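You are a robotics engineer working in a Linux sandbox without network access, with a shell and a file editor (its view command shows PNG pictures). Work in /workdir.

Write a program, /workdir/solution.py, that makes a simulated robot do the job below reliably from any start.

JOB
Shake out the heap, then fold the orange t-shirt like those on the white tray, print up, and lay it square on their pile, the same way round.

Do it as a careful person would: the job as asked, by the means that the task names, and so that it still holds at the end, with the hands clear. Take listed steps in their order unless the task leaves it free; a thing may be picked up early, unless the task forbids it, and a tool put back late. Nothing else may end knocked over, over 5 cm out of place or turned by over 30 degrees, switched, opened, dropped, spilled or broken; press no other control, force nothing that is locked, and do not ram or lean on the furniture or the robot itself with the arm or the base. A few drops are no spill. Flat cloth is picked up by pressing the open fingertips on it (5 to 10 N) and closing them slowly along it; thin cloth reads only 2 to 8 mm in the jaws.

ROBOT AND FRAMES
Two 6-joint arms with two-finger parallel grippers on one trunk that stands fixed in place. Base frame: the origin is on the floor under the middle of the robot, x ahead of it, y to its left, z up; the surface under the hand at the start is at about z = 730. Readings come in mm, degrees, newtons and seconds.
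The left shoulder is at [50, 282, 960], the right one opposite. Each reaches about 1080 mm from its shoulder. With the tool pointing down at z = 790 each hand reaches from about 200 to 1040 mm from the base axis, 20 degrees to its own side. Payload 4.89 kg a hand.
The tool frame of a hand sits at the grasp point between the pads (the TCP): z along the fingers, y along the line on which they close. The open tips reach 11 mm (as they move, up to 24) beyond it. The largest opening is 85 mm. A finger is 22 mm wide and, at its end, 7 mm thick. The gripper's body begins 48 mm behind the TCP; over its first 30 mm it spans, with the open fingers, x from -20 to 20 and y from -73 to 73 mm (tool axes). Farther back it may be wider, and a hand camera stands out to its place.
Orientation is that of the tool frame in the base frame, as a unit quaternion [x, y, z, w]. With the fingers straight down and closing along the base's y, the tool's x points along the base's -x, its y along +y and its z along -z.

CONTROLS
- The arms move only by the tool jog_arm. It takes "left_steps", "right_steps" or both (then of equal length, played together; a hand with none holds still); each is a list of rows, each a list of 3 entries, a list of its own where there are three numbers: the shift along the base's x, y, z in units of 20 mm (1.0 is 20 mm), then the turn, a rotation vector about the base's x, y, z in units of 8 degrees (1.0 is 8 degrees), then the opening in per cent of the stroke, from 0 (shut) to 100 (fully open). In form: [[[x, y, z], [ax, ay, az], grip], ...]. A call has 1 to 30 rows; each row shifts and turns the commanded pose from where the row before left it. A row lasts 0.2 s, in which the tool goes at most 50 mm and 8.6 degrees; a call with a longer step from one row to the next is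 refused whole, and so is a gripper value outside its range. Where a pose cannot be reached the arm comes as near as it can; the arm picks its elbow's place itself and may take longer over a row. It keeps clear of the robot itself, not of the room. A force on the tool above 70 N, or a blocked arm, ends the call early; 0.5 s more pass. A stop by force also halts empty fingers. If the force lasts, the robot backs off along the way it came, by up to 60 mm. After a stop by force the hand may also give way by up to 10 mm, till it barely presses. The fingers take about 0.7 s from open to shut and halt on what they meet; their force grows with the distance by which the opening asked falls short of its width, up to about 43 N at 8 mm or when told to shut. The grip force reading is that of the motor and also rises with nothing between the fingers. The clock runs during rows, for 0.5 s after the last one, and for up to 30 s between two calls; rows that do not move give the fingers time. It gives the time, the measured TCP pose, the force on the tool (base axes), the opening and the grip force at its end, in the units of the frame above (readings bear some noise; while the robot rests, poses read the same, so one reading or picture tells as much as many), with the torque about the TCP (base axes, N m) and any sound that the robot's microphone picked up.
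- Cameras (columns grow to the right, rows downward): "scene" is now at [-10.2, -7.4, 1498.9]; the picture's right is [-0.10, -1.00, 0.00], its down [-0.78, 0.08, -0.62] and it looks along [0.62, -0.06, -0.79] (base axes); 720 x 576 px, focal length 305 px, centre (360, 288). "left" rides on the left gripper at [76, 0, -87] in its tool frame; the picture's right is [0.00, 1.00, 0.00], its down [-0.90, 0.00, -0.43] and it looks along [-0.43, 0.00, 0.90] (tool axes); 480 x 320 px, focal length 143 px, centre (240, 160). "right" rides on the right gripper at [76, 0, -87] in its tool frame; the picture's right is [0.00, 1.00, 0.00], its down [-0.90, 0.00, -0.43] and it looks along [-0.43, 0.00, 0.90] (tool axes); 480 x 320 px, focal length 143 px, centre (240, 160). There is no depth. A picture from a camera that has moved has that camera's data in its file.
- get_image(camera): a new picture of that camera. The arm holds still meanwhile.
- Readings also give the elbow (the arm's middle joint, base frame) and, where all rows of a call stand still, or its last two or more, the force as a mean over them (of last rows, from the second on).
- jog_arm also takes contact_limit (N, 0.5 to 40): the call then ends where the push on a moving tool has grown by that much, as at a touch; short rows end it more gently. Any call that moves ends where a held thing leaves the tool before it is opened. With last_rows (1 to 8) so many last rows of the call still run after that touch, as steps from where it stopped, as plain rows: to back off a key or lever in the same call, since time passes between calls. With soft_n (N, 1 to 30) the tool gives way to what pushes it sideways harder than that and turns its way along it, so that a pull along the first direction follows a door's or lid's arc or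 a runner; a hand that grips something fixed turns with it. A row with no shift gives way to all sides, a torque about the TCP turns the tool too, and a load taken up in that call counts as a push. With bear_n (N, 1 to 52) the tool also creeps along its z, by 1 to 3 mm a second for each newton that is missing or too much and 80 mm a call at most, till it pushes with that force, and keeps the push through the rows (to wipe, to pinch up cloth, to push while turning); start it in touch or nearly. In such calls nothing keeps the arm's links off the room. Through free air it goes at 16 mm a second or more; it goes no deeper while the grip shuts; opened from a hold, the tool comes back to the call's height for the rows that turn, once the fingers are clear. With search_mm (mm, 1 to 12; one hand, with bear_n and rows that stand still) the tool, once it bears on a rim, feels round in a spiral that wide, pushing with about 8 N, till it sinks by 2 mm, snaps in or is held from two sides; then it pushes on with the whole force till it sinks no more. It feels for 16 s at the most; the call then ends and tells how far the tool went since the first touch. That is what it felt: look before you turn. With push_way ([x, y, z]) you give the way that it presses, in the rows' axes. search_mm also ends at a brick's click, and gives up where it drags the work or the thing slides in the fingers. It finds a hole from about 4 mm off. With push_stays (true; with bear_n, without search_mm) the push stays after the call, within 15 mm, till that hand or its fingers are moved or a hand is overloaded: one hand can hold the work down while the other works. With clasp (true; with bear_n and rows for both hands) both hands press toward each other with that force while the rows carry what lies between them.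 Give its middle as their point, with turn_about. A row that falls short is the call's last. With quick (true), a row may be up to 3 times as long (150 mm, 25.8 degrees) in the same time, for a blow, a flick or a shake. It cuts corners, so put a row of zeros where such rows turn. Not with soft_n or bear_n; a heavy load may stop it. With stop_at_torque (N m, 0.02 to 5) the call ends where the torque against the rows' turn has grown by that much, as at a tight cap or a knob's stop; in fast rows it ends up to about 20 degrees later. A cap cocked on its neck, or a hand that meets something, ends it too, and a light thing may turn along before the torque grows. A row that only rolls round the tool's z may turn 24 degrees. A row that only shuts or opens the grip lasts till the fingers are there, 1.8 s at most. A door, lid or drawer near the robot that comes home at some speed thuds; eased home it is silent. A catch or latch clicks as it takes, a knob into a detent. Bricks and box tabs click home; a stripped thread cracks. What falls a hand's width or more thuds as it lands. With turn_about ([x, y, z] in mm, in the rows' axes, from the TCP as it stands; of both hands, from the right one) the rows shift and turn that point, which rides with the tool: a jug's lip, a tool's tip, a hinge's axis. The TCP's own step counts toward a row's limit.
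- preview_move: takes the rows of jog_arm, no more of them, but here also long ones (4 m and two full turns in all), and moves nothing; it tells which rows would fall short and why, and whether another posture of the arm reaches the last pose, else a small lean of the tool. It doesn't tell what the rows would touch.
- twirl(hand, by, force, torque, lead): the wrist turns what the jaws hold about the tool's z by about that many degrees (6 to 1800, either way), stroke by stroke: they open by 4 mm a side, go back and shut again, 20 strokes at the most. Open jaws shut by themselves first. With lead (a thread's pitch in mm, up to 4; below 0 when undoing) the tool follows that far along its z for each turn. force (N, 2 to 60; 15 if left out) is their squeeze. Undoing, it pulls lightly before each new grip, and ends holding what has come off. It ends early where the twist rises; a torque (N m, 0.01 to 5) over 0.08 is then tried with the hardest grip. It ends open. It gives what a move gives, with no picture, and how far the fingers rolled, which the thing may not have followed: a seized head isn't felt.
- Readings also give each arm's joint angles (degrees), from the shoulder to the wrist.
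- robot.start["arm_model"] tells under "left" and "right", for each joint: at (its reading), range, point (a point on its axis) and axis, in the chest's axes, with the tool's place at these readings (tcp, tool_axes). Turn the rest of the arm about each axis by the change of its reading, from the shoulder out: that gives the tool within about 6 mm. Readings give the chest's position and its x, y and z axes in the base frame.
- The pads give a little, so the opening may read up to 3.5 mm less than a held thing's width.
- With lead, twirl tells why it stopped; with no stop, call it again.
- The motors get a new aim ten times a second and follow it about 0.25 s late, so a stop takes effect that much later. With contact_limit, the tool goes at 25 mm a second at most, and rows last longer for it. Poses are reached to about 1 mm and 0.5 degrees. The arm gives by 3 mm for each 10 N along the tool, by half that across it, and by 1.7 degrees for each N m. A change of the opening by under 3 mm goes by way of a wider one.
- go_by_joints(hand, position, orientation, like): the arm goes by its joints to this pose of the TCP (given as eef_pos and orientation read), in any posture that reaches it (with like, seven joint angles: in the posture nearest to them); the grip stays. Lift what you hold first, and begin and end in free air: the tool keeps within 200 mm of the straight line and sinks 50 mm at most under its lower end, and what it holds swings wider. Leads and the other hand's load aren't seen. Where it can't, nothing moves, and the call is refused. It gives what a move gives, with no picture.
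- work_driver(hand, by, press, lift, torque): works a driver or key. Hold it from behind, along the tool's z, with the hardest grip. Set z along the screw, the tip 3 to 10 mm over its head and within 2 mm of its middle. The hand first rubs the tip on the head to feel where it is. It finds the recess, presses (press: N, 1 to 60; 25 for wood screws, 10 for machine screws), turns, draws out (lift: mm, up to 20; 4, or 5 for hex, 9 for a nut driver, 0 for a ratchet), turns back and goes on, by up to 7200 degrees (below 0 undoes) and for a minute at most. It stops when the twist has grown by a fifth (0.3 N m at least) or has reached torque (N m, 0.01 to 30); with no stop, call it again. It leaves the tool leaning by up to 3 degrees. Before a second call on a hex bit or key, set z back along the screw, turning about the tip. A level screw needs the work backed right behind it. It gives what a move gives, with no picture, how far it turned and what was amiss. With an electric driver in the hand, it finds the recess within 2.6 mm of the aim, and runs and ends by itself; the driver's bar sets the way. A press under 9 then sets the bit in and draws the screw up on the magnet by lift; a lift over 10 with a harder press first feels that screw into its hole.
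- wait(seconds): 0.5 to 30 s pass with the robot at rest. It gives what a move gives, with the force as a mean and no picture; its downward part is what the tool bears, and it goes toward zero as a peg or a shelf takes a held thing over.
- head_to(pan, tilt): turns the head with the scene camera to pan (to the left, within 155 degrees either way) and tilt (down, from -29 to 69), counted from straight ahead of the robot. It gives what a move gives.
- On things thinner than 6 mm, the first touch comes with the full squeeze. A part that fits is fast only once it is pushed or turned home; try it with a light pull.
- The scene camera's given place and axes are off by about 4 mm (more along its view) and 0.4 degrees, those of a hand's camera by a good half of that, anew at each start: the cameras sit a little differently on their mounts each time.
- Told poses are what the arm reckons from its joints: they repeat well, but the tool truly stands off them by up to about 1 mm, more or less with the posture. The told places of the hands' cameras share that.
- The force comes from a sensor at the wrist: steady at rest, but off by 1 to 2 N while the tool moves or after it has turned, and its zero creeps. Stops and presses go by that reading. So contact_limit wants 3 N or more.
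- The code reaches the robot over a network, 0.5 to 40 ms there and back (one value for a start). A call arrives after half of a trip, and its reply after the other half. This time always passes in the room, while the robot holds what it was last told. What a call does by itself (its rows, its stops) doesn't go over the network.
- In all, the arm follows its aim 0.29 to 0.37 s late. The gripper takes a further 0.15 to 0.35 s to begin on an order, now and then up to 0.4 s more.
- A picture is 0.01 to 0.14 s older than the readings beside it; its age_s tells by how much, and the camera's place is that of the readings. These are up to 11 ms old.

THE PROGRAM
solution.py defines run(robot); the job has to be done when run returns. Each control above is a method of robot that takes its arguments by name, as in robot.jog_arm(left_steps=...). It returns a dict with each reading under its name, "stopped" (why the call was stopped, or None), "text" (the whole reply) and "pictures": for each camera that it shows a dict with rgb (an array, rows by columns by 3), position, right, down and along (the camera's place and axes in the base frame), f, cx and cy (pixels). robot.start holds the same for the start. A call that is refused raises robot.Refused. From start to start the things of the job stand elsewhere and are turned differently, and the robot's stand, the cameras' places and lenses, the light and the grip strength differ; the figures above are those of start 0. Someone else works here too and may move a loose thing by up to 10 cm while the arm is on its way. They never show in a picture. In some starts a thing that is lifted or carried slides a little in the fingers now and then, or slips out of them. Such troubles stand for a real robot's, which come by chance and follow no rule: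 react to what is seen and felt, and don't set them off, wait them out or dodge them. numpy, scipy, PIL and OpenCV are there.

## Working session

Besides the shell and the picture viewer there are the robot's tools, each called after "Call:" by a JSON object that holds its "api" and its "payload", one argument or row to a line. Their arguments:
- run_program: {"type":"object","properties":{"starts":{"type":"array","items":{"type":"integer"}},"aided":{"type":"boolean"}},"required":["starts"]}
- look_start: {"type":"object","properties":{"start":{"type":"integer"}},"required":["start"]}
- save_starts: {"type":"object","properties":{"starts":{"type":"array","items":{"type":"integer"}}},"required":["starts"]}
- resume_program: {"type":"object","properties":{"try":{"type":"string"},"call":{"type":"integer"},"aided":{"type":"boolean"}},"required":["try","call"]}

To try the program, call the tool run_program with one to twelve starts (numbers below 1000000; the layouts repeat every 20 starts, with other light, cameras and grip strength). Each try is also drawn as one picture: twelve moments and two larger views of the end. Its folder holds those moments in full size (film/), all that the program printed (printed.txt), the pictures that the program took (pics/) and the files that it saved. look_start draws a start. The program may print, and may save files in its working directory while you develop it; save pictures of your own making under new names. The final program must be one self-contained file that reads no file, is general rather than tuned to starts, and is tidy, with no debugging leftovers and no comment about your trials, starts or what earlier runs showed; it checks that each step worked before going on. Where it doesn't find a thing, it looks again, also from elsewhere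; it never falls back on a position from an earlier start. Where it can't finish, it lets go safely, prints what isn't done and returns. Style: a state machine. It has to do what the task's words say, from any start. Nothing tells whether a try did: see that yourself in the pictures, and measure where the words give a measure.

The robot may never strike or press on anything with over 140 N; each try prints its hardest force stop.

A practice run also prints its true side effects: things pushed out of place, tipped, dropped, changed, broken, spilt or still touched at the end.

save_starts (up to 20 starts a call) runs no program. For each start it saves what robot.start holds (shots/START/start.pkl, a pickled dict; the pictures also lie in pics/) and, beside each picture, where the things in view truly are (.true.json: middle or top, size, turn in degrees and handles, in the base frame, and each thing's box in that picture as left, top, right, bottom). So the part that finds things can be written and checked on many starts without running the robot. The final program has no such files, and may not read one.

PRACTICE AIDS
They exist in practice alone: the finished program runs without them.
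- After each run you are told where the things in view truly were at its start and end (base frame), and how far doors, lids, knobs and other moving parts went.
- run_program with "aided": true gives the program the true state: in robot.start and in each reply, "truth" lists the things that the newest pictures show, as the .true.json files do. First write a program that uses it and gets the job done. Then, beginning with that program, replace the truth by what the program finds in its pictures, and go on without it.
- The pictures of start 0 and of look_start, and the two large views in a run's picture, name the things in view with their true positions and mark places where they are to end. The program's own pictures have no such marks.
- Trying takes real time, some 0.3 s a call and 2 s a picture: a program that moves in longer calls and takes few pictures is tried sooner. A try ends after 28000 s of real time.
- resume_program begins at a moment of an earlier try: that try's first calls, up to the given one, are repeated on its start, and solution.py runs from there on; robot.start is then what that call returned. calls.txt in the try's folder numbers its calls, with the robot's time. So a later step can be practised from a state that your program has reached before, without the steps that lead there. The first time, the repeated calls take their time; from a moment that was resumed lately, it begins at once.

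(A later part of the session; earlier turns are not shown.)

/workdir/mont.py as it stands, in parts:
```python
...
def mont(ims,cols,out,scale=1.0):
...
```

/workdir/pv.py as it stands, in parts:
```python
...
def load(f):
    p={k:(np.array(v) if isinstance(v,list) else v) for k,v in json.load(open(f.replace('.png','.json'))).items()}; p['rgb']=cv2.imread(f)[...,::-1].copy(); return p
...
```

View /workdir/v/a.png

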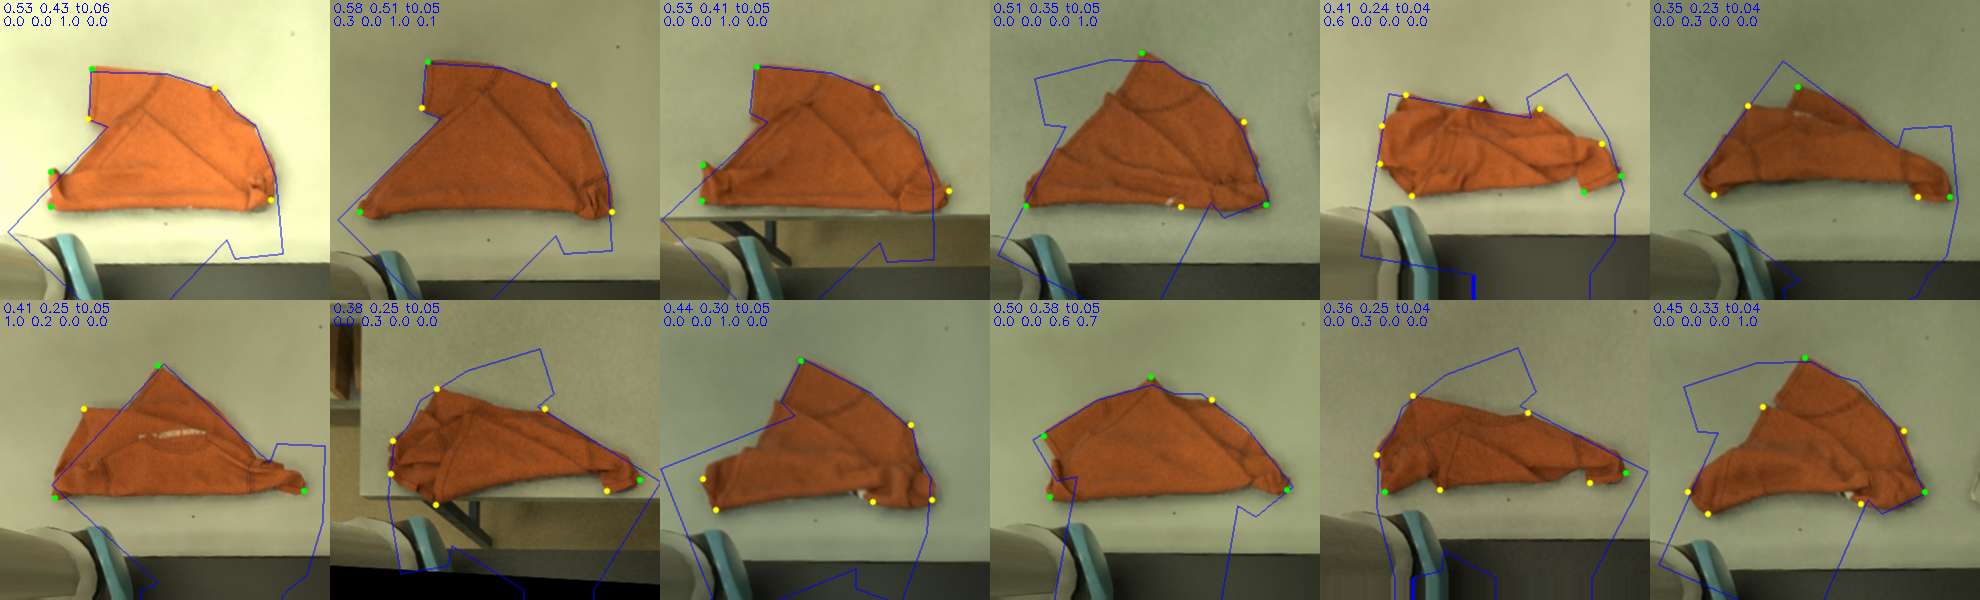

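```bash
cd /workdir; ls; ls runs | tail -20; cat src/a_head.py; cat src/b_vision.py
```

```text
base.py
exp.py
ids.py
kin.py
mock0.py
mont.py
ortho.py
pics
pv.py
runs
shots
solution.py
src
start0
v
002_start4
003_start0
004_start0
004_start1
004_start4
004_start5
005_start0
005_start1
005_start10
005_start11
005_start2
005_start3
005_start4
005_start5
005_start6
005_start7
005_start8
005_start9
"""Shake out a heaped t-shirt, fold it like those on the pile and lay it on top of them.

Lengths are in mm and angles in degrees, in the robot's base frame.  On the shirt, u runs across
from the centre line and v runs from the top of the collar toward the hem.
"""
import math

import cv2
import numpy as np
from scipy.ndimage import gaussian_filter1d
from scipy.spatial import cKDTree
from scipy.spatial.transform import Rotation

HANDS = ("left", "right")
TABLE_Z = 730.0


def unit(angle):
    return np.array([math.cos(math.radians(angle)), math.sin(math.radians(angle))])


def heading(vector):
    return math.degrees(math.atan2(vector[1], vector[0]))


def wrap(angle, middle=0.0):
    return (angle - middle + 180.0) % 360.0 - 180.0 + middle


def length(vector):
    return np.linalg.norm(vector, axis=-1)


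class Frame:
    """A place and direction on the table: v runs along `angle`, u a quarter turn left of it."""

    def __init__(self, origin, angle):
        self.origin, self.angle = np.asarray(origin, float), angle
        self.across, self.along = unit(angle + 90), unit(angle)
        self.axes = np.stack([self.across, self.along])

    def world(self, uv):
        return self.origin + np.asarray(uv, float) @ self.axes

    def local(self, xy):
        return (np.asarray(xy, float) - self.origin) @ self.axes.T


# ---------------------------------------------------------------------------------- pictures

CELL = 2.0
MAP_ORIGIN = np.array([100.0, -800.0])
MAP_XY = MAP_ORIGIN + CELL * np.stack(np.indices((550, 800)), -1)


def to_cell(xy):
    """Map coordinates (column, row) of points on the table."""
    return ((np.asarray(xy, float) - MAP_ORIGIN) / CELL)[..., ::-1]


def map_value(layer, xy):
    column, row = np.moveaxis(np.round(to_cell(xy)).astype(int), -1, 0)
    return layer[np.clip(row, 0, layer.shape[0] - 1), np.clip(column, 0, layer.shape[1] - 1)]


def map_polygon(points):
    layer = np.zeros(MAP_XY.shape[:2], np.uint8)
    cv2.fillPoly(layer, [np.round(to_cell(points) * 8).astype(np.int32)], 1, shift=3)
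    return layer > 0


def grown(mask, by):
    """The mask widened by so many mm, or narrowed if that is negative."""
    size = 2 * round(abs(by) / CELL) + 1
    disc = cv2.getStructuringElement(cv2.MORPH_ELLIPSE, (size, size))
    return (cv2.dilate if by > 0 else cv2.erode)(mask.astype(np.uint8), disc) > 0


def project(picture, points):
    """Pixels (column, row) of points in the base frame."""
    ray = np.asarray(points, float) - picture["position"]
    depth = np.maximum(ray @ picture["along"], 1.0)
    column = picture["cx"] + picture["f"] * (ray @ picture["right"]) / depth
    row = picture["cy"] + picture["f"] * (ray @ picture["down"]) / depth
    return np.stack([column, row], -1) - 0.5


def resample(polygon, step=4.0):
    """Evenly spaced points round a closed polygon, anticlockwise, with their outward normals."""
    if cv2.contourArea(polygon.astype(np.float32), True) < 0:
        polygon = polygon[::-1]
    ring = np.vstack([polygon, polygon[:1]])
    run = np.r_[0, np.cumsum(length(np.diff(ring, axis=0)))]
    at = np.linspace(0, run[-1], max(12, round(run[-1] / step)), endpoint=False)
    points = np.stack([np.interp(at, run, ring[:, k]) for k in (0, 1)], 1)
    tangent = np.roll(points, -2, 0) - np.roll(points, 2, 0)
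    tangent /= np.maximum(length(tangent), 1e-6)[:, None]
    return points, tangent[:, ::-1] * [1, -1]


class Patch:
    """A connected piece of orange cloth on a map, with the print that shows on it."""

    def __init__(self, contour, orange):
        self.mask = cv2.drawContours(np.zeros(orange.shape, np.uint8), [contour], 0, 1, -1) > 0
        outline = MAP_ORIGIN + CELL * contour[:, 0, ::-1].astype(float)
        self.outline, self.normals = resample(gaussian_filter1d(outline, 1.5, axis=0, mode="wrap"))
        self.outline += self.normals * CELL / 2
        self.area = self.mask.sum() * CELL ** 2
        self.centre = MAP_XY[self.mask].mean(0)
        self.logo = None
        count, _, stats, centres = cv2.connectedComponentsWithStats((self.mask & ~orange).astype(np.uint8))
        if count > 1:
            biggest = 1 + np.argmax(stats[1:, cv2.CC_STAT_AREA])
            if stats[biggest, cv2.CC_STAT_AREA] * CELL ** 2 > 1800:
                self.logo = MAP_ORIGIN + CELL * centres[biggest, ::-1]


class View:
    """A picture laid out as a map on a level plane, or on any other plane given by its points."""

    def __init__(self, picture, z=TABLE_Z + 4, points=None):
        if points is None:
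            points = np.dstack([MAP_XY, np.full(MAP_XY.shape[:2], z)])
        pixels = project(picture, points).astype(np.float32)
        rgb = cv2.GaussianBlur(picture["rgb"].astype(np.float32), (0, 0), 0.5)
        clear = picture.get("clear", np.ones(rgb.shape[:2], np.uint8))
        self.rgb = cv2.remap(rgb, pixels, None, cv2.INTER_LINEAR)
        self.seen = cv2.remap(clear, pixels, None, cv2.INTER_NEAREST) > 0
        red, green = self.rgb[..., 0], self.rgb[..., 1]
        self.orange = self.seen & (red - green > 0.17 * (red + green) + 3)

    def patches(self, within, least_area=6000):
        """The pieces of orange cloth inside a region, largest first."""
        orange = self.orange & within
        closed = grown(grown(orange, 2), -2).astype(np.uint8)
        contours, _ = cv2.findContours(closed, cv2.RETR_EXTERNAL, cv2.CHAIN_APPROX_NONE)
        found = [Patch(c, orange) for c in contours if cv2.contourArea(c) * CELL ** 2 > least_area]
        return sorted(found, key=lambda patch: -patch.area)

    def shift_of(self, patch, near, radius=90.0, search=30.0):
        """How far this view shows the patch moved near a point, and the share that then differs."""
        column, row = np.round(to_cell(near)).astype(int)
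        r, s = round(radius / CELL), round(search / CELL)

        def window(layer, half):
            return cv2.getRectSubPix(layer.astype(np.float32), (2 * half + 1,) * 2, (float(column), float(row)))

        weight = window(self.seen & (length(MAP_XY - near) < radius), r)
        now, before = window(self.orange, r), window(patch.mask, r + s)
        differ = cv2.matchTemplate(before, weight * (1 - 2 * now), cv2.TM_CCORR) + (weight * now).sum()
        differ /= max(weight.sum(), 1.0)
        shifts = (s - np.stack(np.indices(differ.shape), -1)) * CELL
        best = np.unravel_index(np.argmin(differ + 3e-4 * length(shifts)), differ.shape)
        return shifts[best], float(differ[best])


# --------------------------------------------------------------------------- the shirt's shape

HALF_SHAPE = {"neck": (50, 0), "shoulder": (150, 48), "sleeve": (264, 150), "cuff": (202, 222),
              "armpit": (164, 207), "hem": (165, 496)}
SHIRT_LENGTH, SHIRT_HALF_WIDTH = 496.0, 165.0
HALF_OUTLINE = np.array(list(HALF_SHAPE.values()), float)
SHAPE = np.vstack([HALF_OUTLINE, HALF_OUTLINE[::-1] * [-1, 1], [[0, 8]]])
SHAPE_POINTS, SHAPE_NORMALS = resample(SHAPE, 8.0)


class ShirtFit:
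    """The flat shirt's outline, laid where it best follows the outline of a patch."""

    def __init__(self, patch, guess=None):
        self.patch, self.tree = patch, cKDTree(patch.outline)
        frames = [self.settle(frame) for frame in ([guess] if guess else self.proposals())]
        self.frame = max(frames, key=self.merit)
        self.followed = self.pairs(self.frame, 13.0)[0]
        flat = map_polygon(self.frame.world(SHAPE))
        self.overlap = (flat & patch.mask).sum() / (flat | patch.mask).sum()

    def proposals(self, count=10):
        """The places on which most pairs of like-facing outline points agree."""
        points, normals = self.patch.outline[::2], self.patch.normals[::2]
        peaks = []
        for angle in range(0, 360, 4):
            axes = Frame((0, 0), angle).axes
            i, j = np.nonzero(normals @ (SHAPE_NORMALS @ axes).T > 0.96)
            middle = np.array([0, SHIRT_LENGTH / 2])
            bins = (points[i] - (SHAPE_POINTS[j] - middle) @ axes - self.patch.centre) / 6 + 60
            bins = bins[((bins >= 0) & (bins < 120)).all(1)].astype(int)
            votes = np.bincount(bins[:, 0] * 120 + bins[:, 1], minlength=120 * 120).reshape(120, 120)
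            votes = cv2.GaussianBlur(votes.astype(np.float32), (0, 0), 1.2)
            peak = np.array(np.unravel_index(votes.argmax(), votes.shape))
            peaks.append((votes.max(), Frame(self.patch.centre + (peak - 59.5) * 6 - middle @ axes, angle)))
        tops = [peak for k, peak in enumerate(peaks) if peak[0] >= max(peaks[k - 1][0], peaks[(k + 1) % len(peaks)][0])]
        return [frame for _, frame in sorted(tops, key=lambda peak: -peak[0])[:count]]

    def pairs(self, frame, within):
        gap, nearest = self.tree.query(frame.world(SHAPE_POINTS))
        alike = ((SHAPE_NORMALS @ frame.axes) * self.patch.normals[nearest]).sum(1) > 0.7
        return (gap < within) & alike, nearest

    def settle(self, frame):
        for within in (25, 20, 15, 12, 10, 10):
            good, nearest = self.pairs(frame, within)
            if good.sum() < 8:
                break
            points, normals = frame.world(SHAPE_POINTS[good]), self.patch.normals[nearest[good]]
            pivot = points.mean(0)
            arm = (points - pivot) / 200
            rows = np.c_[normals, arm[:, 0] * normals[:, 1] - arm[:, 1] * normals[:, 0]]
            gaps = ((self.patch.outline[nearest[good]] - points) * normals).sum(1)
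            step = np.linalg.solve(rows.T @ rows + 0.3 * np.eye(3), rows.T @ gaps)
            turned = Frame(pivot + step[:2], frame.angle + math.degrees(step[2] / 200))
            frame = Frame(turned.world(Frame(pivot, frame.angle).local(frame.origin)), turned.angle)
        return frame

    def merit(self, frame):
        outside = self.patch.mask & ~map_polygon(frame.world(SHAPE))
        return self.pairs(frame, 10.0)[0].sum() * 8.0 - outside.sum() * CELL ** 2 / 80

    def share(self, name, side, radius=90.0):
        """How much of the outline near a named place the patch follows."""
        near = length(SHAPE_POINTS - np.multiply(HALF_SHAPE[name], (side, 1))) < radius
        return self.followed[near].mean()


def tips_of(patch, span=9):
    """The pointed places of a patch's outline: position, inward direction and angle."""
    points = patch.outline
    ahead, behind = np.roll(points, -span, 0) - points, np.roll(points, span, 0) - points
    cross = ahead[:, 0] * behind[:, 1] - ahead[:, 1] * behind[:, 0]
    angle = np.degrees(np.arctan2(cross, (ahead * behind).sum(1))) % 360
    sharpest = np.min([np.roll(angle, k) for k in range(-span, span + 1)], 0)
    inward = (ahead + behind) / np.maximum(length(ahead + behind), 1e-6)[:, None]
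    return [(points[k], inward[k], angle[k]) for k in np.nonzero((angle == sharpest) & (angle < 145))[0]]
```

```bash
cd /workdir; cat base.py; cat exp.py; cat kin.py; cat mock0.py; cat pv.py; cat ids.py; cat mont.py
```

```text
import math
import time

import cv2
import numpy as np
from scipy.spatial.transform import Rotation as Rot

TABLE = 730.0
HANDS = ("left", "right")
DOWN = Rot.from_quat([0, 1, 0, 0])


def down(yaw=0.0, pitch=0.0, roll=0.0):
    return Rot.from_euler("z", yaw, degrees=True) * Rot.from_euler("y", pitch, degrees=True) * Rot.from_euler("x", roll, degrees=True) * DOWN


class Arms:
    def __init__(self, robot):
        self.robot = robot
        self.last = robot.start
        self.grip = {h: (100.0 if robot.start[h + "_opening"] > 80 else 0.0 if robot.start[h + "_opening"] < 15 else robot.start[h + "_opening"] / 0.85) for h in HANDS}

    def pos(self, h):
        return np.array(self.last[h + "_eef_pos"], float)

    def rot(self, h):
        return Rot.from_quat(self.last[h + "_orientation"])

    def jog(self, rows, **kw):
        t = time.time()
        c = self.last["clock"]
        self.last = self.robot.jog_arm(**{h + "_steps": r for h, r in rows.items()}, **kw)
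        for h, r in rows.items():
            self.grip[h] = r[-1][2]
        L = self.last
        print("jog", len(next(iter(rows.values()))), kw, "sim %.1f real %.1f" % (L["clock"] - c, time.time() - t), L["stopped"],
              [(h[0], L[h + "_eef_pos"], L[h + "_opening"], L[h + "_wrist_force"]) for h in rows])
        return L

    def path(self, tracks, **kw):
        """tracks: hand -> list of (pos, rot, grip)"""
        n = len(next(iter(tracks.values())))
        for a in range(0, n, 30):
            rows = {}
            for h, tr in tracks.items():
                p, r = self.pos(h), self.rot(h)
                rows[h] = []
                for q, s, g in tr[a:a + 30]:
                    rows[h].append([((q - p) / 20).tolist(), ((s * r.inv()).as_rotvec(degrees=True) / 8).tolist(), float(g)])
                    p, r = q, s
            if self.jog(rows, **kw)["stopped"]:
                return False
        return True

    def move(self, step=40.0, hold=0, **goals):
        kw = {k: goals.pop(k) for k in list(goals) if k not in HANDS}
        n = 1
        G = {}
        for h, g in goals.items():
            p, r, gr = (list(g) + [None, None])[:3]
            p = self.pos(h) if p is None else np.array(p, float)
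            r = self.rot(h) if r is None else r
            gr = self.grip[h] if gr is None else gr
            v = (r * self.rot(h).inv()).as_rotvec()
            G[h] = (p, v, gr)
            n = max(n, math.ceil(np.linalg.norm(p - self.pos(h)) / step), math.ceil(np.degrees(np.linalg.norm(v)) / 8))
        T = {h: [(self.pos(h) + (p - self.pos(h)) * min(k / n, 1), Rot.from_rotvec(v * min(k / n, 1)) * self.rot(h), gr) for k in range(1, n + hold + 1)] for h, (p, v, gr) in G.items()}
        return self.path(T, **kw)

    def shot(self, cam):
        t = time.time()
        r = self.robot.get_image(camera=cam)
        print("shot", cam, "real %.1f" % (time.time() - t), [x for x in r.get("truth", []) if "club" in x["name"]] if isinstance(r.get("truth"), list) else r.get("truth"))
        return r["pictures"][cam]


def truth(r):
    for x in r.get("truth") or []:
        if "club" in x["name"]:
            return x


def look(A, *cams):
    out = None
    for cam in cams or ("scene",):
        t = truth(A.robot.get_image(camera=cam))
        out = out or t
        print("LOOK", cam, time.strftime("%X"), t and (t["own_corners"], t["neck"], t["lies_open"], t["top_z"]))
    return out


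def pinch(A, h, xy, yaw, mode):
    r = down(yaw)
    if mode == 0:
        A.move(**{h: ([*xy, 800], r, 100)}, step=48)
        A.move(**{h: ([*xy, 748], r, 100)})
        A.jog({h: [[[0, 0, 0], [0, 0, 0], g] for g in (100, 100, 85, 70, 55, 40, 25, 10, 0)]}, bear_n=7)
    else:
        z = {1: 753, 2: 757, 3: 751}[mode]
        A.move(**{h: ([*xy, 800], r, 50)}, step=48)
        A.move(**{h: ([*xy, z], r, 50)}, step=20)
        A.jog({h: [[[0, 0, 0], [0, 0, 0], g] for g in ((35, 20, 10, 0) if mode == 3 else (0,))]})


def shake(A, hands, kind):
    if kind == 0:
        return
    seq = {1: [(0, 0, -100), (0, 0, 100), (0, 0, -100), (0, 0, 100), (0, 0, 0)],
           2: [(-70, 0, 0), (70, 0, 0), (-70, 0, 0), (70, 0, 0), (0, 0, 0)]}[kind]
    A.jog({h: [[[v / 20 for v in d], [0, 0, 0], 0] for d in seq] for h in hands}, quick=True)


def lowest(t):
    K = np.array(t["own_corners"])
    k = int(np.argmin(K[:, 2]))
    return k, K[k]


def inside(t, k, by=20):
    K = np.array(t["own_corners"])
    d = np.array(t["centre"][:2]) - K[k, :2]
    return K[k, :2] + by * d / np.linalg.norm(d)


def run(robot):
    A = Arms(robot)
    s = start_id(robot)
    mode, kind = s % 4, (s // 4) % 3
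    print("T0", time.strftime("%X"), mode, kind)
    t = truth(robot.start)
    c = t["centre"]
    A.move(left=([c[0], c[1], 920], down(), 70), right=([450, -300, 1100], down()), step=48)
    A.move(left=([c[0], c[1], 830], down(), 70), step=48)
    A.move(left=(None, None, 0))
    A.move(left=([520, 50, 1250], down()), step=48)
    shake(A, ["left"], kind)
    t = look(A, "scene", "right")
    k, p = lowest(t)
    L = A.pos("left")[2] - p[2]
    A.move(left=([520, 50, 730 + L], down()), step=48)
    A.move(left=([520, 300, max(730 + L - 180, 850)], down()), right=([480, -50, 950], down()), step=48)
    t = look(A, "scene", "right")
    pinch(A, "right", inside(t, k), 0, mode)
    look(A, "right")
    A.move(left=([500, 400, 1100], None, 100), right=([520, 0, 1100], None), step=48)
    A.move(right=([540, 100, 1450], down(0, -50)), step=48)
    shake(A, ["right"], kind)
    t = look(A, "scene", "right", "left")
    k, p = lowest(t)
    L = A.pos("right")[2] - p[2]
    if L > 900 or A.last["right_opening"] < 1 and p[2] < 740 and t["top_z"] < 1000:
        return
    A.move(right=([540, 150, 730 + L], None), step=48)
    A.move(right=([540, -150, 730 + L - 200], down()), left=([500, 250, 950], down()), step=48)
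    t = look(A, "scene", "left")
    pinch(A, "left", inside(t, k), 0, mode)
    look(A, "left")
    A.move(left=([520, 50 + L / 2 - 40, 1280], None), right=([520, 50 - L / 2 + 40, 1280], down()), step=48)
    shake(A, HANDS, kind)
    look(A, "scene", "left", "right")
    yl, yr = A.pos("left")[1] + 130, A.pos("right")[1] + 130
    A.move(left=([680, yl, 1120], None), right=([680, yr, 1120], None), step=48)
    A.move(left=([330, yl, 770], None), right=([330, yr, 770], None), step=48)
    A.move(left=([330, yl, 780], None, 60), right=([330, yr, 780], None, 60), step=48)
    A.move(left=([500, 400, 1150], None, 100), right=([500, -200, 1150], None, 100), step=48)
    look(A, "scene", "left", "right")
    print("T1", time.strftime("%X"))
import pickle,numpy as np
from scipy.spatial.transform import Rotation as Rot
from scipy.optimize import least_squares
from base import down
M=pickle.load(open('/workdir/shots/0/start.pkl','rb'))['arm_model']
IDX=[0,1,3,4,5,6]
def fk(h,q,pts=False):
    m=M[h]; R=np.eye(3); t=np.zeros(3); P=[]
    for k,i in enumerate(IDX):
        a=np.array(m['axis'][i]); p=np.array(m['point'][i])
        P.append(R@p+t+[0,0,960])
        r=Rot.from_rotvec(a*np.radians(q[k]-m['at'][i])).as_matrix()
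        t=R@(p-r@p)+t; R=R@r
    pos=R@np.array(m['tcp'])+t+[0,0,960]; rot=R@np.array(m['tool_axes']).T
    return (pos,rot,np.array(P)) if pts else (pos,rot)
def ik(h,p,r,q0=None):
    m=M[h]
    q0=np.array([m['at'][i] for i in IDX]) if q0 is None else q0
    lo=np.array([m['range'][i][0] for i in IDX]); hi=np.array([m['range'][i][1] for i in IDX])
    def f(q):
        a,b=fk(h,q); return np.r_[a-p,200*(Rot.from_matrix(b)*r.inv()).as_rotvec()]
    s=least_squares(f,np.clip(q0,lo+1e-3,hi-1e-3),bounds=(lo,hi),max_nfev=40)
    return s.x,np.linalg.norm(s.fun)
def follow(h,poses,q=None,n=6,verbose=True):
    if q is None: q=np.array([M[h]['at'][i] for i in IDX])
    for p,r in poses:
        p0,r0=fk(h,q); r0=Rot.from_matrix(r0); v=(r*r0.inv()).as_rotvec(); worst=0
        for k in range(1,n+1):
            q,e=ik(h,p0+(np.array(p)-p0)*k/n,Rot.from_rotvec(v*k/n)*r0,q); worst=max(worst,e)
        if verbose: print(h,p,'q',q.round(0),'err %.1f worst %.1f'%(e,worst),'pts',fk(h,q,True)[2][2:].round(0).tolist())
    return q
def aim(z,x):
    z=np.array(z,float); z/=np.linalg.norm(z); x=np.array(x,float); x-=z*(x@z); x/=np.linalg.norm(x)
    return Rot.from_matrix(np.stack([x,np.cross(z,x),z],1))
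"""Kinematic dry run: catches crashes, too long rows and unreachable poses."""
import sys,pickle,json,runpy,numpy as np
from scipy.spatial.transform import Rotation as Rot
import kin
class Refused(Exception): pass
class Mock:
    Refused=Refused
    def __init__(s,start,check=True):
        s.start=pickle.load(open(f'/workdir/shots/{start}/start.pkl','rb'))
        s.start['truth']=json.load(open(f'/workdir/shots/{start}/pics/000_scene.true.json'))['things']
        s.st={k:v for k,v in s.start.items() if k not in('pictures','arm_model')}
        s.q={h:np.array(s.start[h+'_joint angles'])[kin.IDX] for h in('left','right')}
        s.check=check
    def jog_arm(s,left_steps=None,right_steps=None,quick=False,**kw):
        n=0
        if left_steps and right_steps: assert len(left_steps)==len(right_steps)
        for h,rows in(('left',left_steps),('right',right_steps)):
            if not rows: continue
            json.dumps(rows)
            assert 1<=len(rows)<=30; n=len(rows)
            p=np.array(s.st[h+'_eef_pos']); r=Rot.from_quat(s.st[h+'_orientation'])
            for k,(d,a,g) in enumerate(rows):
                m=3 if quick else 1
                assert np.linalg.norm(d)*20<=50*m+1e-6,('long',d); assert np.linalg.norm(a)*8<=8.6*m+1e-6,('turn',a); assert 0<=g<=100
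                p=p+np.array(d)*20; r=Rot.from_rotvec(np.array(a)*8,degrees=True)*r
                if s.check and (k%3==2 or k==n-1):
                    s.q[h],e=kin.ik(h,p,r,s.q[h])
                    if e>2: print('   !!! UNREACHABLE',h,p.round(0),round(e,1),s.q[h].round(0))
            s.st[h+'_eef_pos']=p.round(1).tolist(); s.st[h+'_orientation']=r.as_quat().tolist(); s.st[h+'_opening']=max(3.0,g*0.85)
        s.st['clock']+=n*0.2+0.7
        return dict(s.st,pictures={})
    def wait(s,seconds): s.st['clock']+=seconds; return dict(s.st)
    def head_to(s,pan,tilt): return dict(s.st)
    def preview_move(s,**kw): return {'text':''}
    def get_image(s,camera): return {'pictures':{camera:s.start['pictures'][camera]},'truth':s.start['truth'],'text':'','stopped':None}
if __name__=='__main__':
    for st in sys.argv[1:]:
        m=Mock(int(st)); runpy.run_path('/workdir/solution.py')['run'](m); print('END',st,m.st['clock'])
import sys,glob,json,time,re
exec(open('/workdir/src/a_head.py').read()+open('/workdir/src/b_vision.py').read())
from mont import mont
def load(f):
    p={k:(np.array(v) if isinstance(v,list) else v) for k,v in json.load(open(f.replace('.png','.json'))).items()}; p['rgb']=cv2.imread(f)[...,::-1].copy(); return p
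def draw(view,centre,half=(300,330),lines=(),dots=(),text='',scale=1.0):
    im=np.ascontiguousarray(np.clip(view.rgb,0,255).astype(np.uint8)[...,::-1])
    im=cv2.resize(im,None,fx=scale,fy=scale,interpolation=cv2.INTER_CUBIC)
    px=lambda p:np.round((to_cell(p)+0.5)*scale-0.5).astype(np.int32)
    for l,c in lines: cv2.polylines(im,[px(l)],True,c,1)
    for d,c in dots: cv2.circle(im,tuple(px(d).tolist()),3,c,-1)
    c=px(centre); h=(np.array(half)/CELL*scale).astype(int)
    im=cv2.getRectSubPix(im,(2*int(h[1]),2*int(h[0])),(float(c[0]),float(c[1])))[::-1,::-1].copy()
    for k,t in enumerate(text.split('\n')): cv2.putText(im,t,(3,12+13*k),0,0.42,(255,0,0),1)
    return im
IDS = {0: 575.4, 1: 535.1, 2: 547.3, 3: 654.6, 4: 624.2, 5: 604.2, 6: 582.7, 7: 625.7, 8: 614.4, 9: 630.0, 10: 631.2, 11: 633.8, 12: 637.1, 13: 621.3, 14: 571.7, 15: 641.9, 16: 648.8, 17: 510.4, 18: 526.3, 19: 550.5}

def start_id(robot):
    return min(IDS, key=lambda s: abs(IDS[s] - robot.start['left_eef_pos'][0]))
import sys,cv2,numpy as np
def mont(ims,cols,out,scale=1.0):
    ims=[cv2.resize(i,None,fx=scale,fy=scale,interpolation=cv2.INTER_AREA if scale<1 else cv2.INTER_CUBIC) for i in ims]
    h=max(i.shape[0] for i in ims); w=max(i.shape[1] for i in ims)
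    rows=(len(ims)+cols-1)//cols
    M=np.zeros((rows*h,cols*w,3),np.uint8)
    for k,i in enumerate(ims):
        if i.ndim==2: i=cv2.cvtColor(i,cv2.COLOR_GRAY2BGR)
        M[k//cols*h:k//cols*h+i.shape[0],k%cols*w:k%cols*w+i.shape[1]]=i
    cv2.imwrite(out,M)
if __name__=='__main__':
    out,cols,scale=sys.argv[1],int(sys.argv[2]),float(sys.argv[3])
    ims=[]
    for f in sys.argv[4:]:
        i=cv2.imread(f); cv2.putText(i,f[-28:],(4,14),0,0.5,(255,0,255),1); ims.append(i)
    mont(ims,cols,out,scale)
```

View /workdir/start0/pics/000_scene.png

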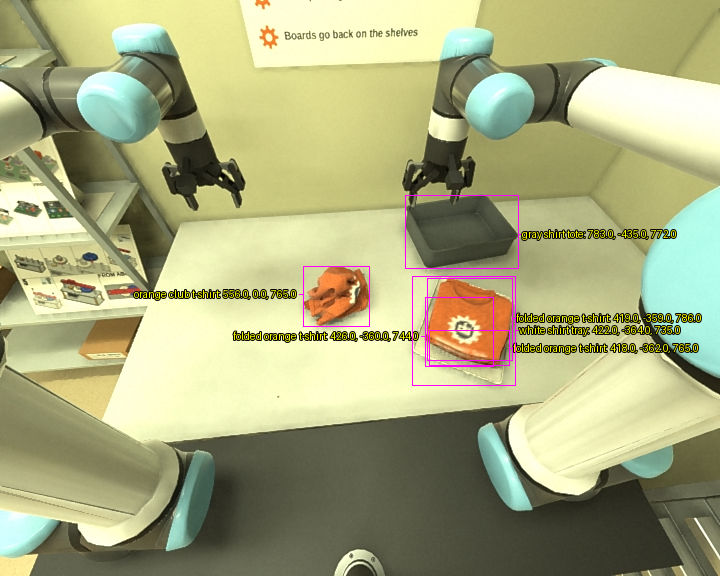

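```bash
cd /workdir; ls runs/005_start0/pics | head -30; python3 - <<'E'
import glob,cv2
from mont import mont
ims=[]
for s in range(12):
    f=sorted(glob.glob(f'runs/005_start{s}/pics/*scene.png'))
    for g in (f[-2],f[-1]):
        i=cv2.imread(g); h,w=i.shape[:2]; ims.append(i[h//2-170:h//2+130,w//2-190:w//2+110])
mont(ims,6,'v/a.png',1.0)
E
```

```text
000_left.json
000_left.png
000_right.json
000_right.png
000_scene.json
000_scene.png
006_scene.json
006_scene.png
007_right.json
007_right.png
010_scene.json
010_scene.png
011_right.json
011_right.png
016_right.json
016_right.png
019_scene.json
019_scene.png
020_right.json
020_right.png
021_left.json
021_left.png
024_scene.json
024_scene.png
025_left.json
025_left.png
030_left.json
030_left.png
032_scene.json
032_scene.png
```

View /workdir/v/a.png

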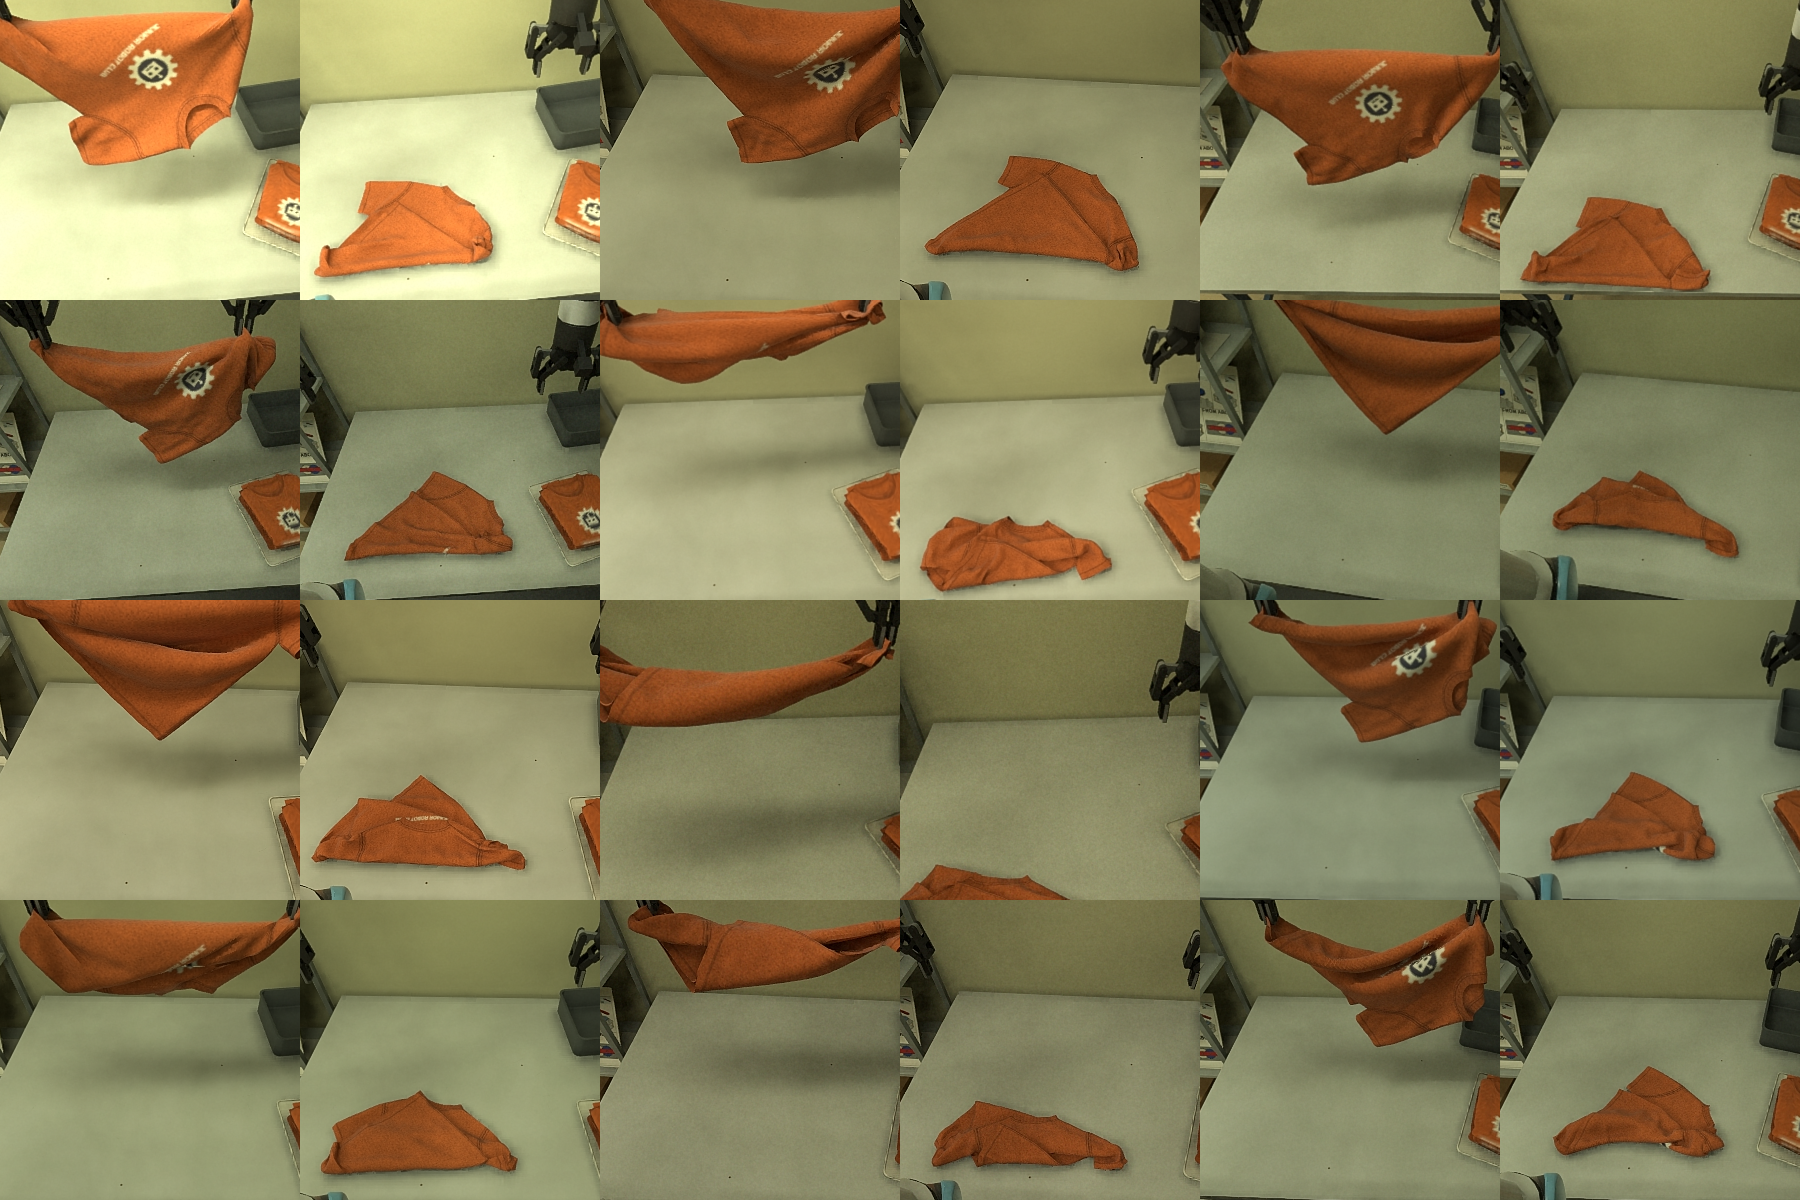

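```bash
cd /workdir; python3 mont.py v/a.png 3 1.0 start0/pics/000_right.png runs/005_start1/pics/011_right.png runs/005_start1/pics/016_right.png runs/005_start1/pics/*left.png; ls runs/005_start1/pics; python3 - <<'E'
import pickle
s=pickle.load(open('shots/0/start.pkl','rb'))
print(s.keys()); print(s['arm_model']['right']); print(s['pictures']['left'].keys())
E
```

```text
000_left.json
000_left.png
000_right.json
000_right.png
000_scene.json
000_scene.png
006_scene.json
006_scene.png
007_right.json
007_right.png
010_scene.json
010_scene.png
011_right.json
011_right.png
016_right.json
016_right.png
019_scene.json
019_scene.png
020_right.json
020_right.png
021_left.json
021_left.png
024_scene.json
024_scene.png
025_left.json
025_left.png
030_left.json
030_left.png
032_scene.json
032_scene.png
033_left.json
033_left.png
034_right.json
034_right.png
040_scene.json
040_scene.png
041_left.json
041_left.png
042_right.json
042_right.png
dict_keys(['stopped', 'text', 'clock', 'left_eef_pos', 'left_orientation', 'left_wrist_force', 'left_wrist_torque', 'left_opening', 'left_gripper_force', 'left_joint angles', 'left_elbow', 'right_eef_pos', 'right_orientation', 'right_wrist_force', 'right_wrist_torque', 'right_opening', 'right_gripper_force', 'right_joint angles', 'right_elbow', 'chest position', 'chest axes', 'head pan, tilt', 'pictures', 'arm_model'])
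{'at': [6.14, 2.95, 0.0, 96.01, 98.94, 90.0, 6.13], 'range': [[-170.0, 170.0], [-95.0, 112.0], [0.0, 0.0], [2.0, 164.0], [-66.0, 273.0], [-170.0, 170.0], [-175.0, 175.0]], 'point': [[60.0, -420.0, 0.0], [45.2, -282.8, 0.0], [45.2, -282.8, 0.0], [81.0, -410.7, 424.4], [466.0, -369.3, 363.3], [452.4, -243.0, 363.3], [551.8, -232.3, 263.3]], 'axis': [[0.0, 0.0, 1.0], [-0.107, 0.9943, 0.0], [0.0, 0.0, 0.0], [-0.107, 0.9943, 0.0], [0.107, -0.9943, 0.0], [-0.9943, -0.107, 0.0004], [-0.0004, -0.0001, -1.0]], 'slides': [False, False, False, False, False, False, False], 'tcp': [551.7, -232.3, 121.3], 'tool_axes': [[-1.0, -0.0002, 0.0004], [-0.0002, 1.0, -0.0001], [-0.0004, -0.0001, -1.0]]}
dict_keys(['position', 'right', 'down', 'along', 'f', 'cx', 'cy', 'age_s', 'rgb'])
```

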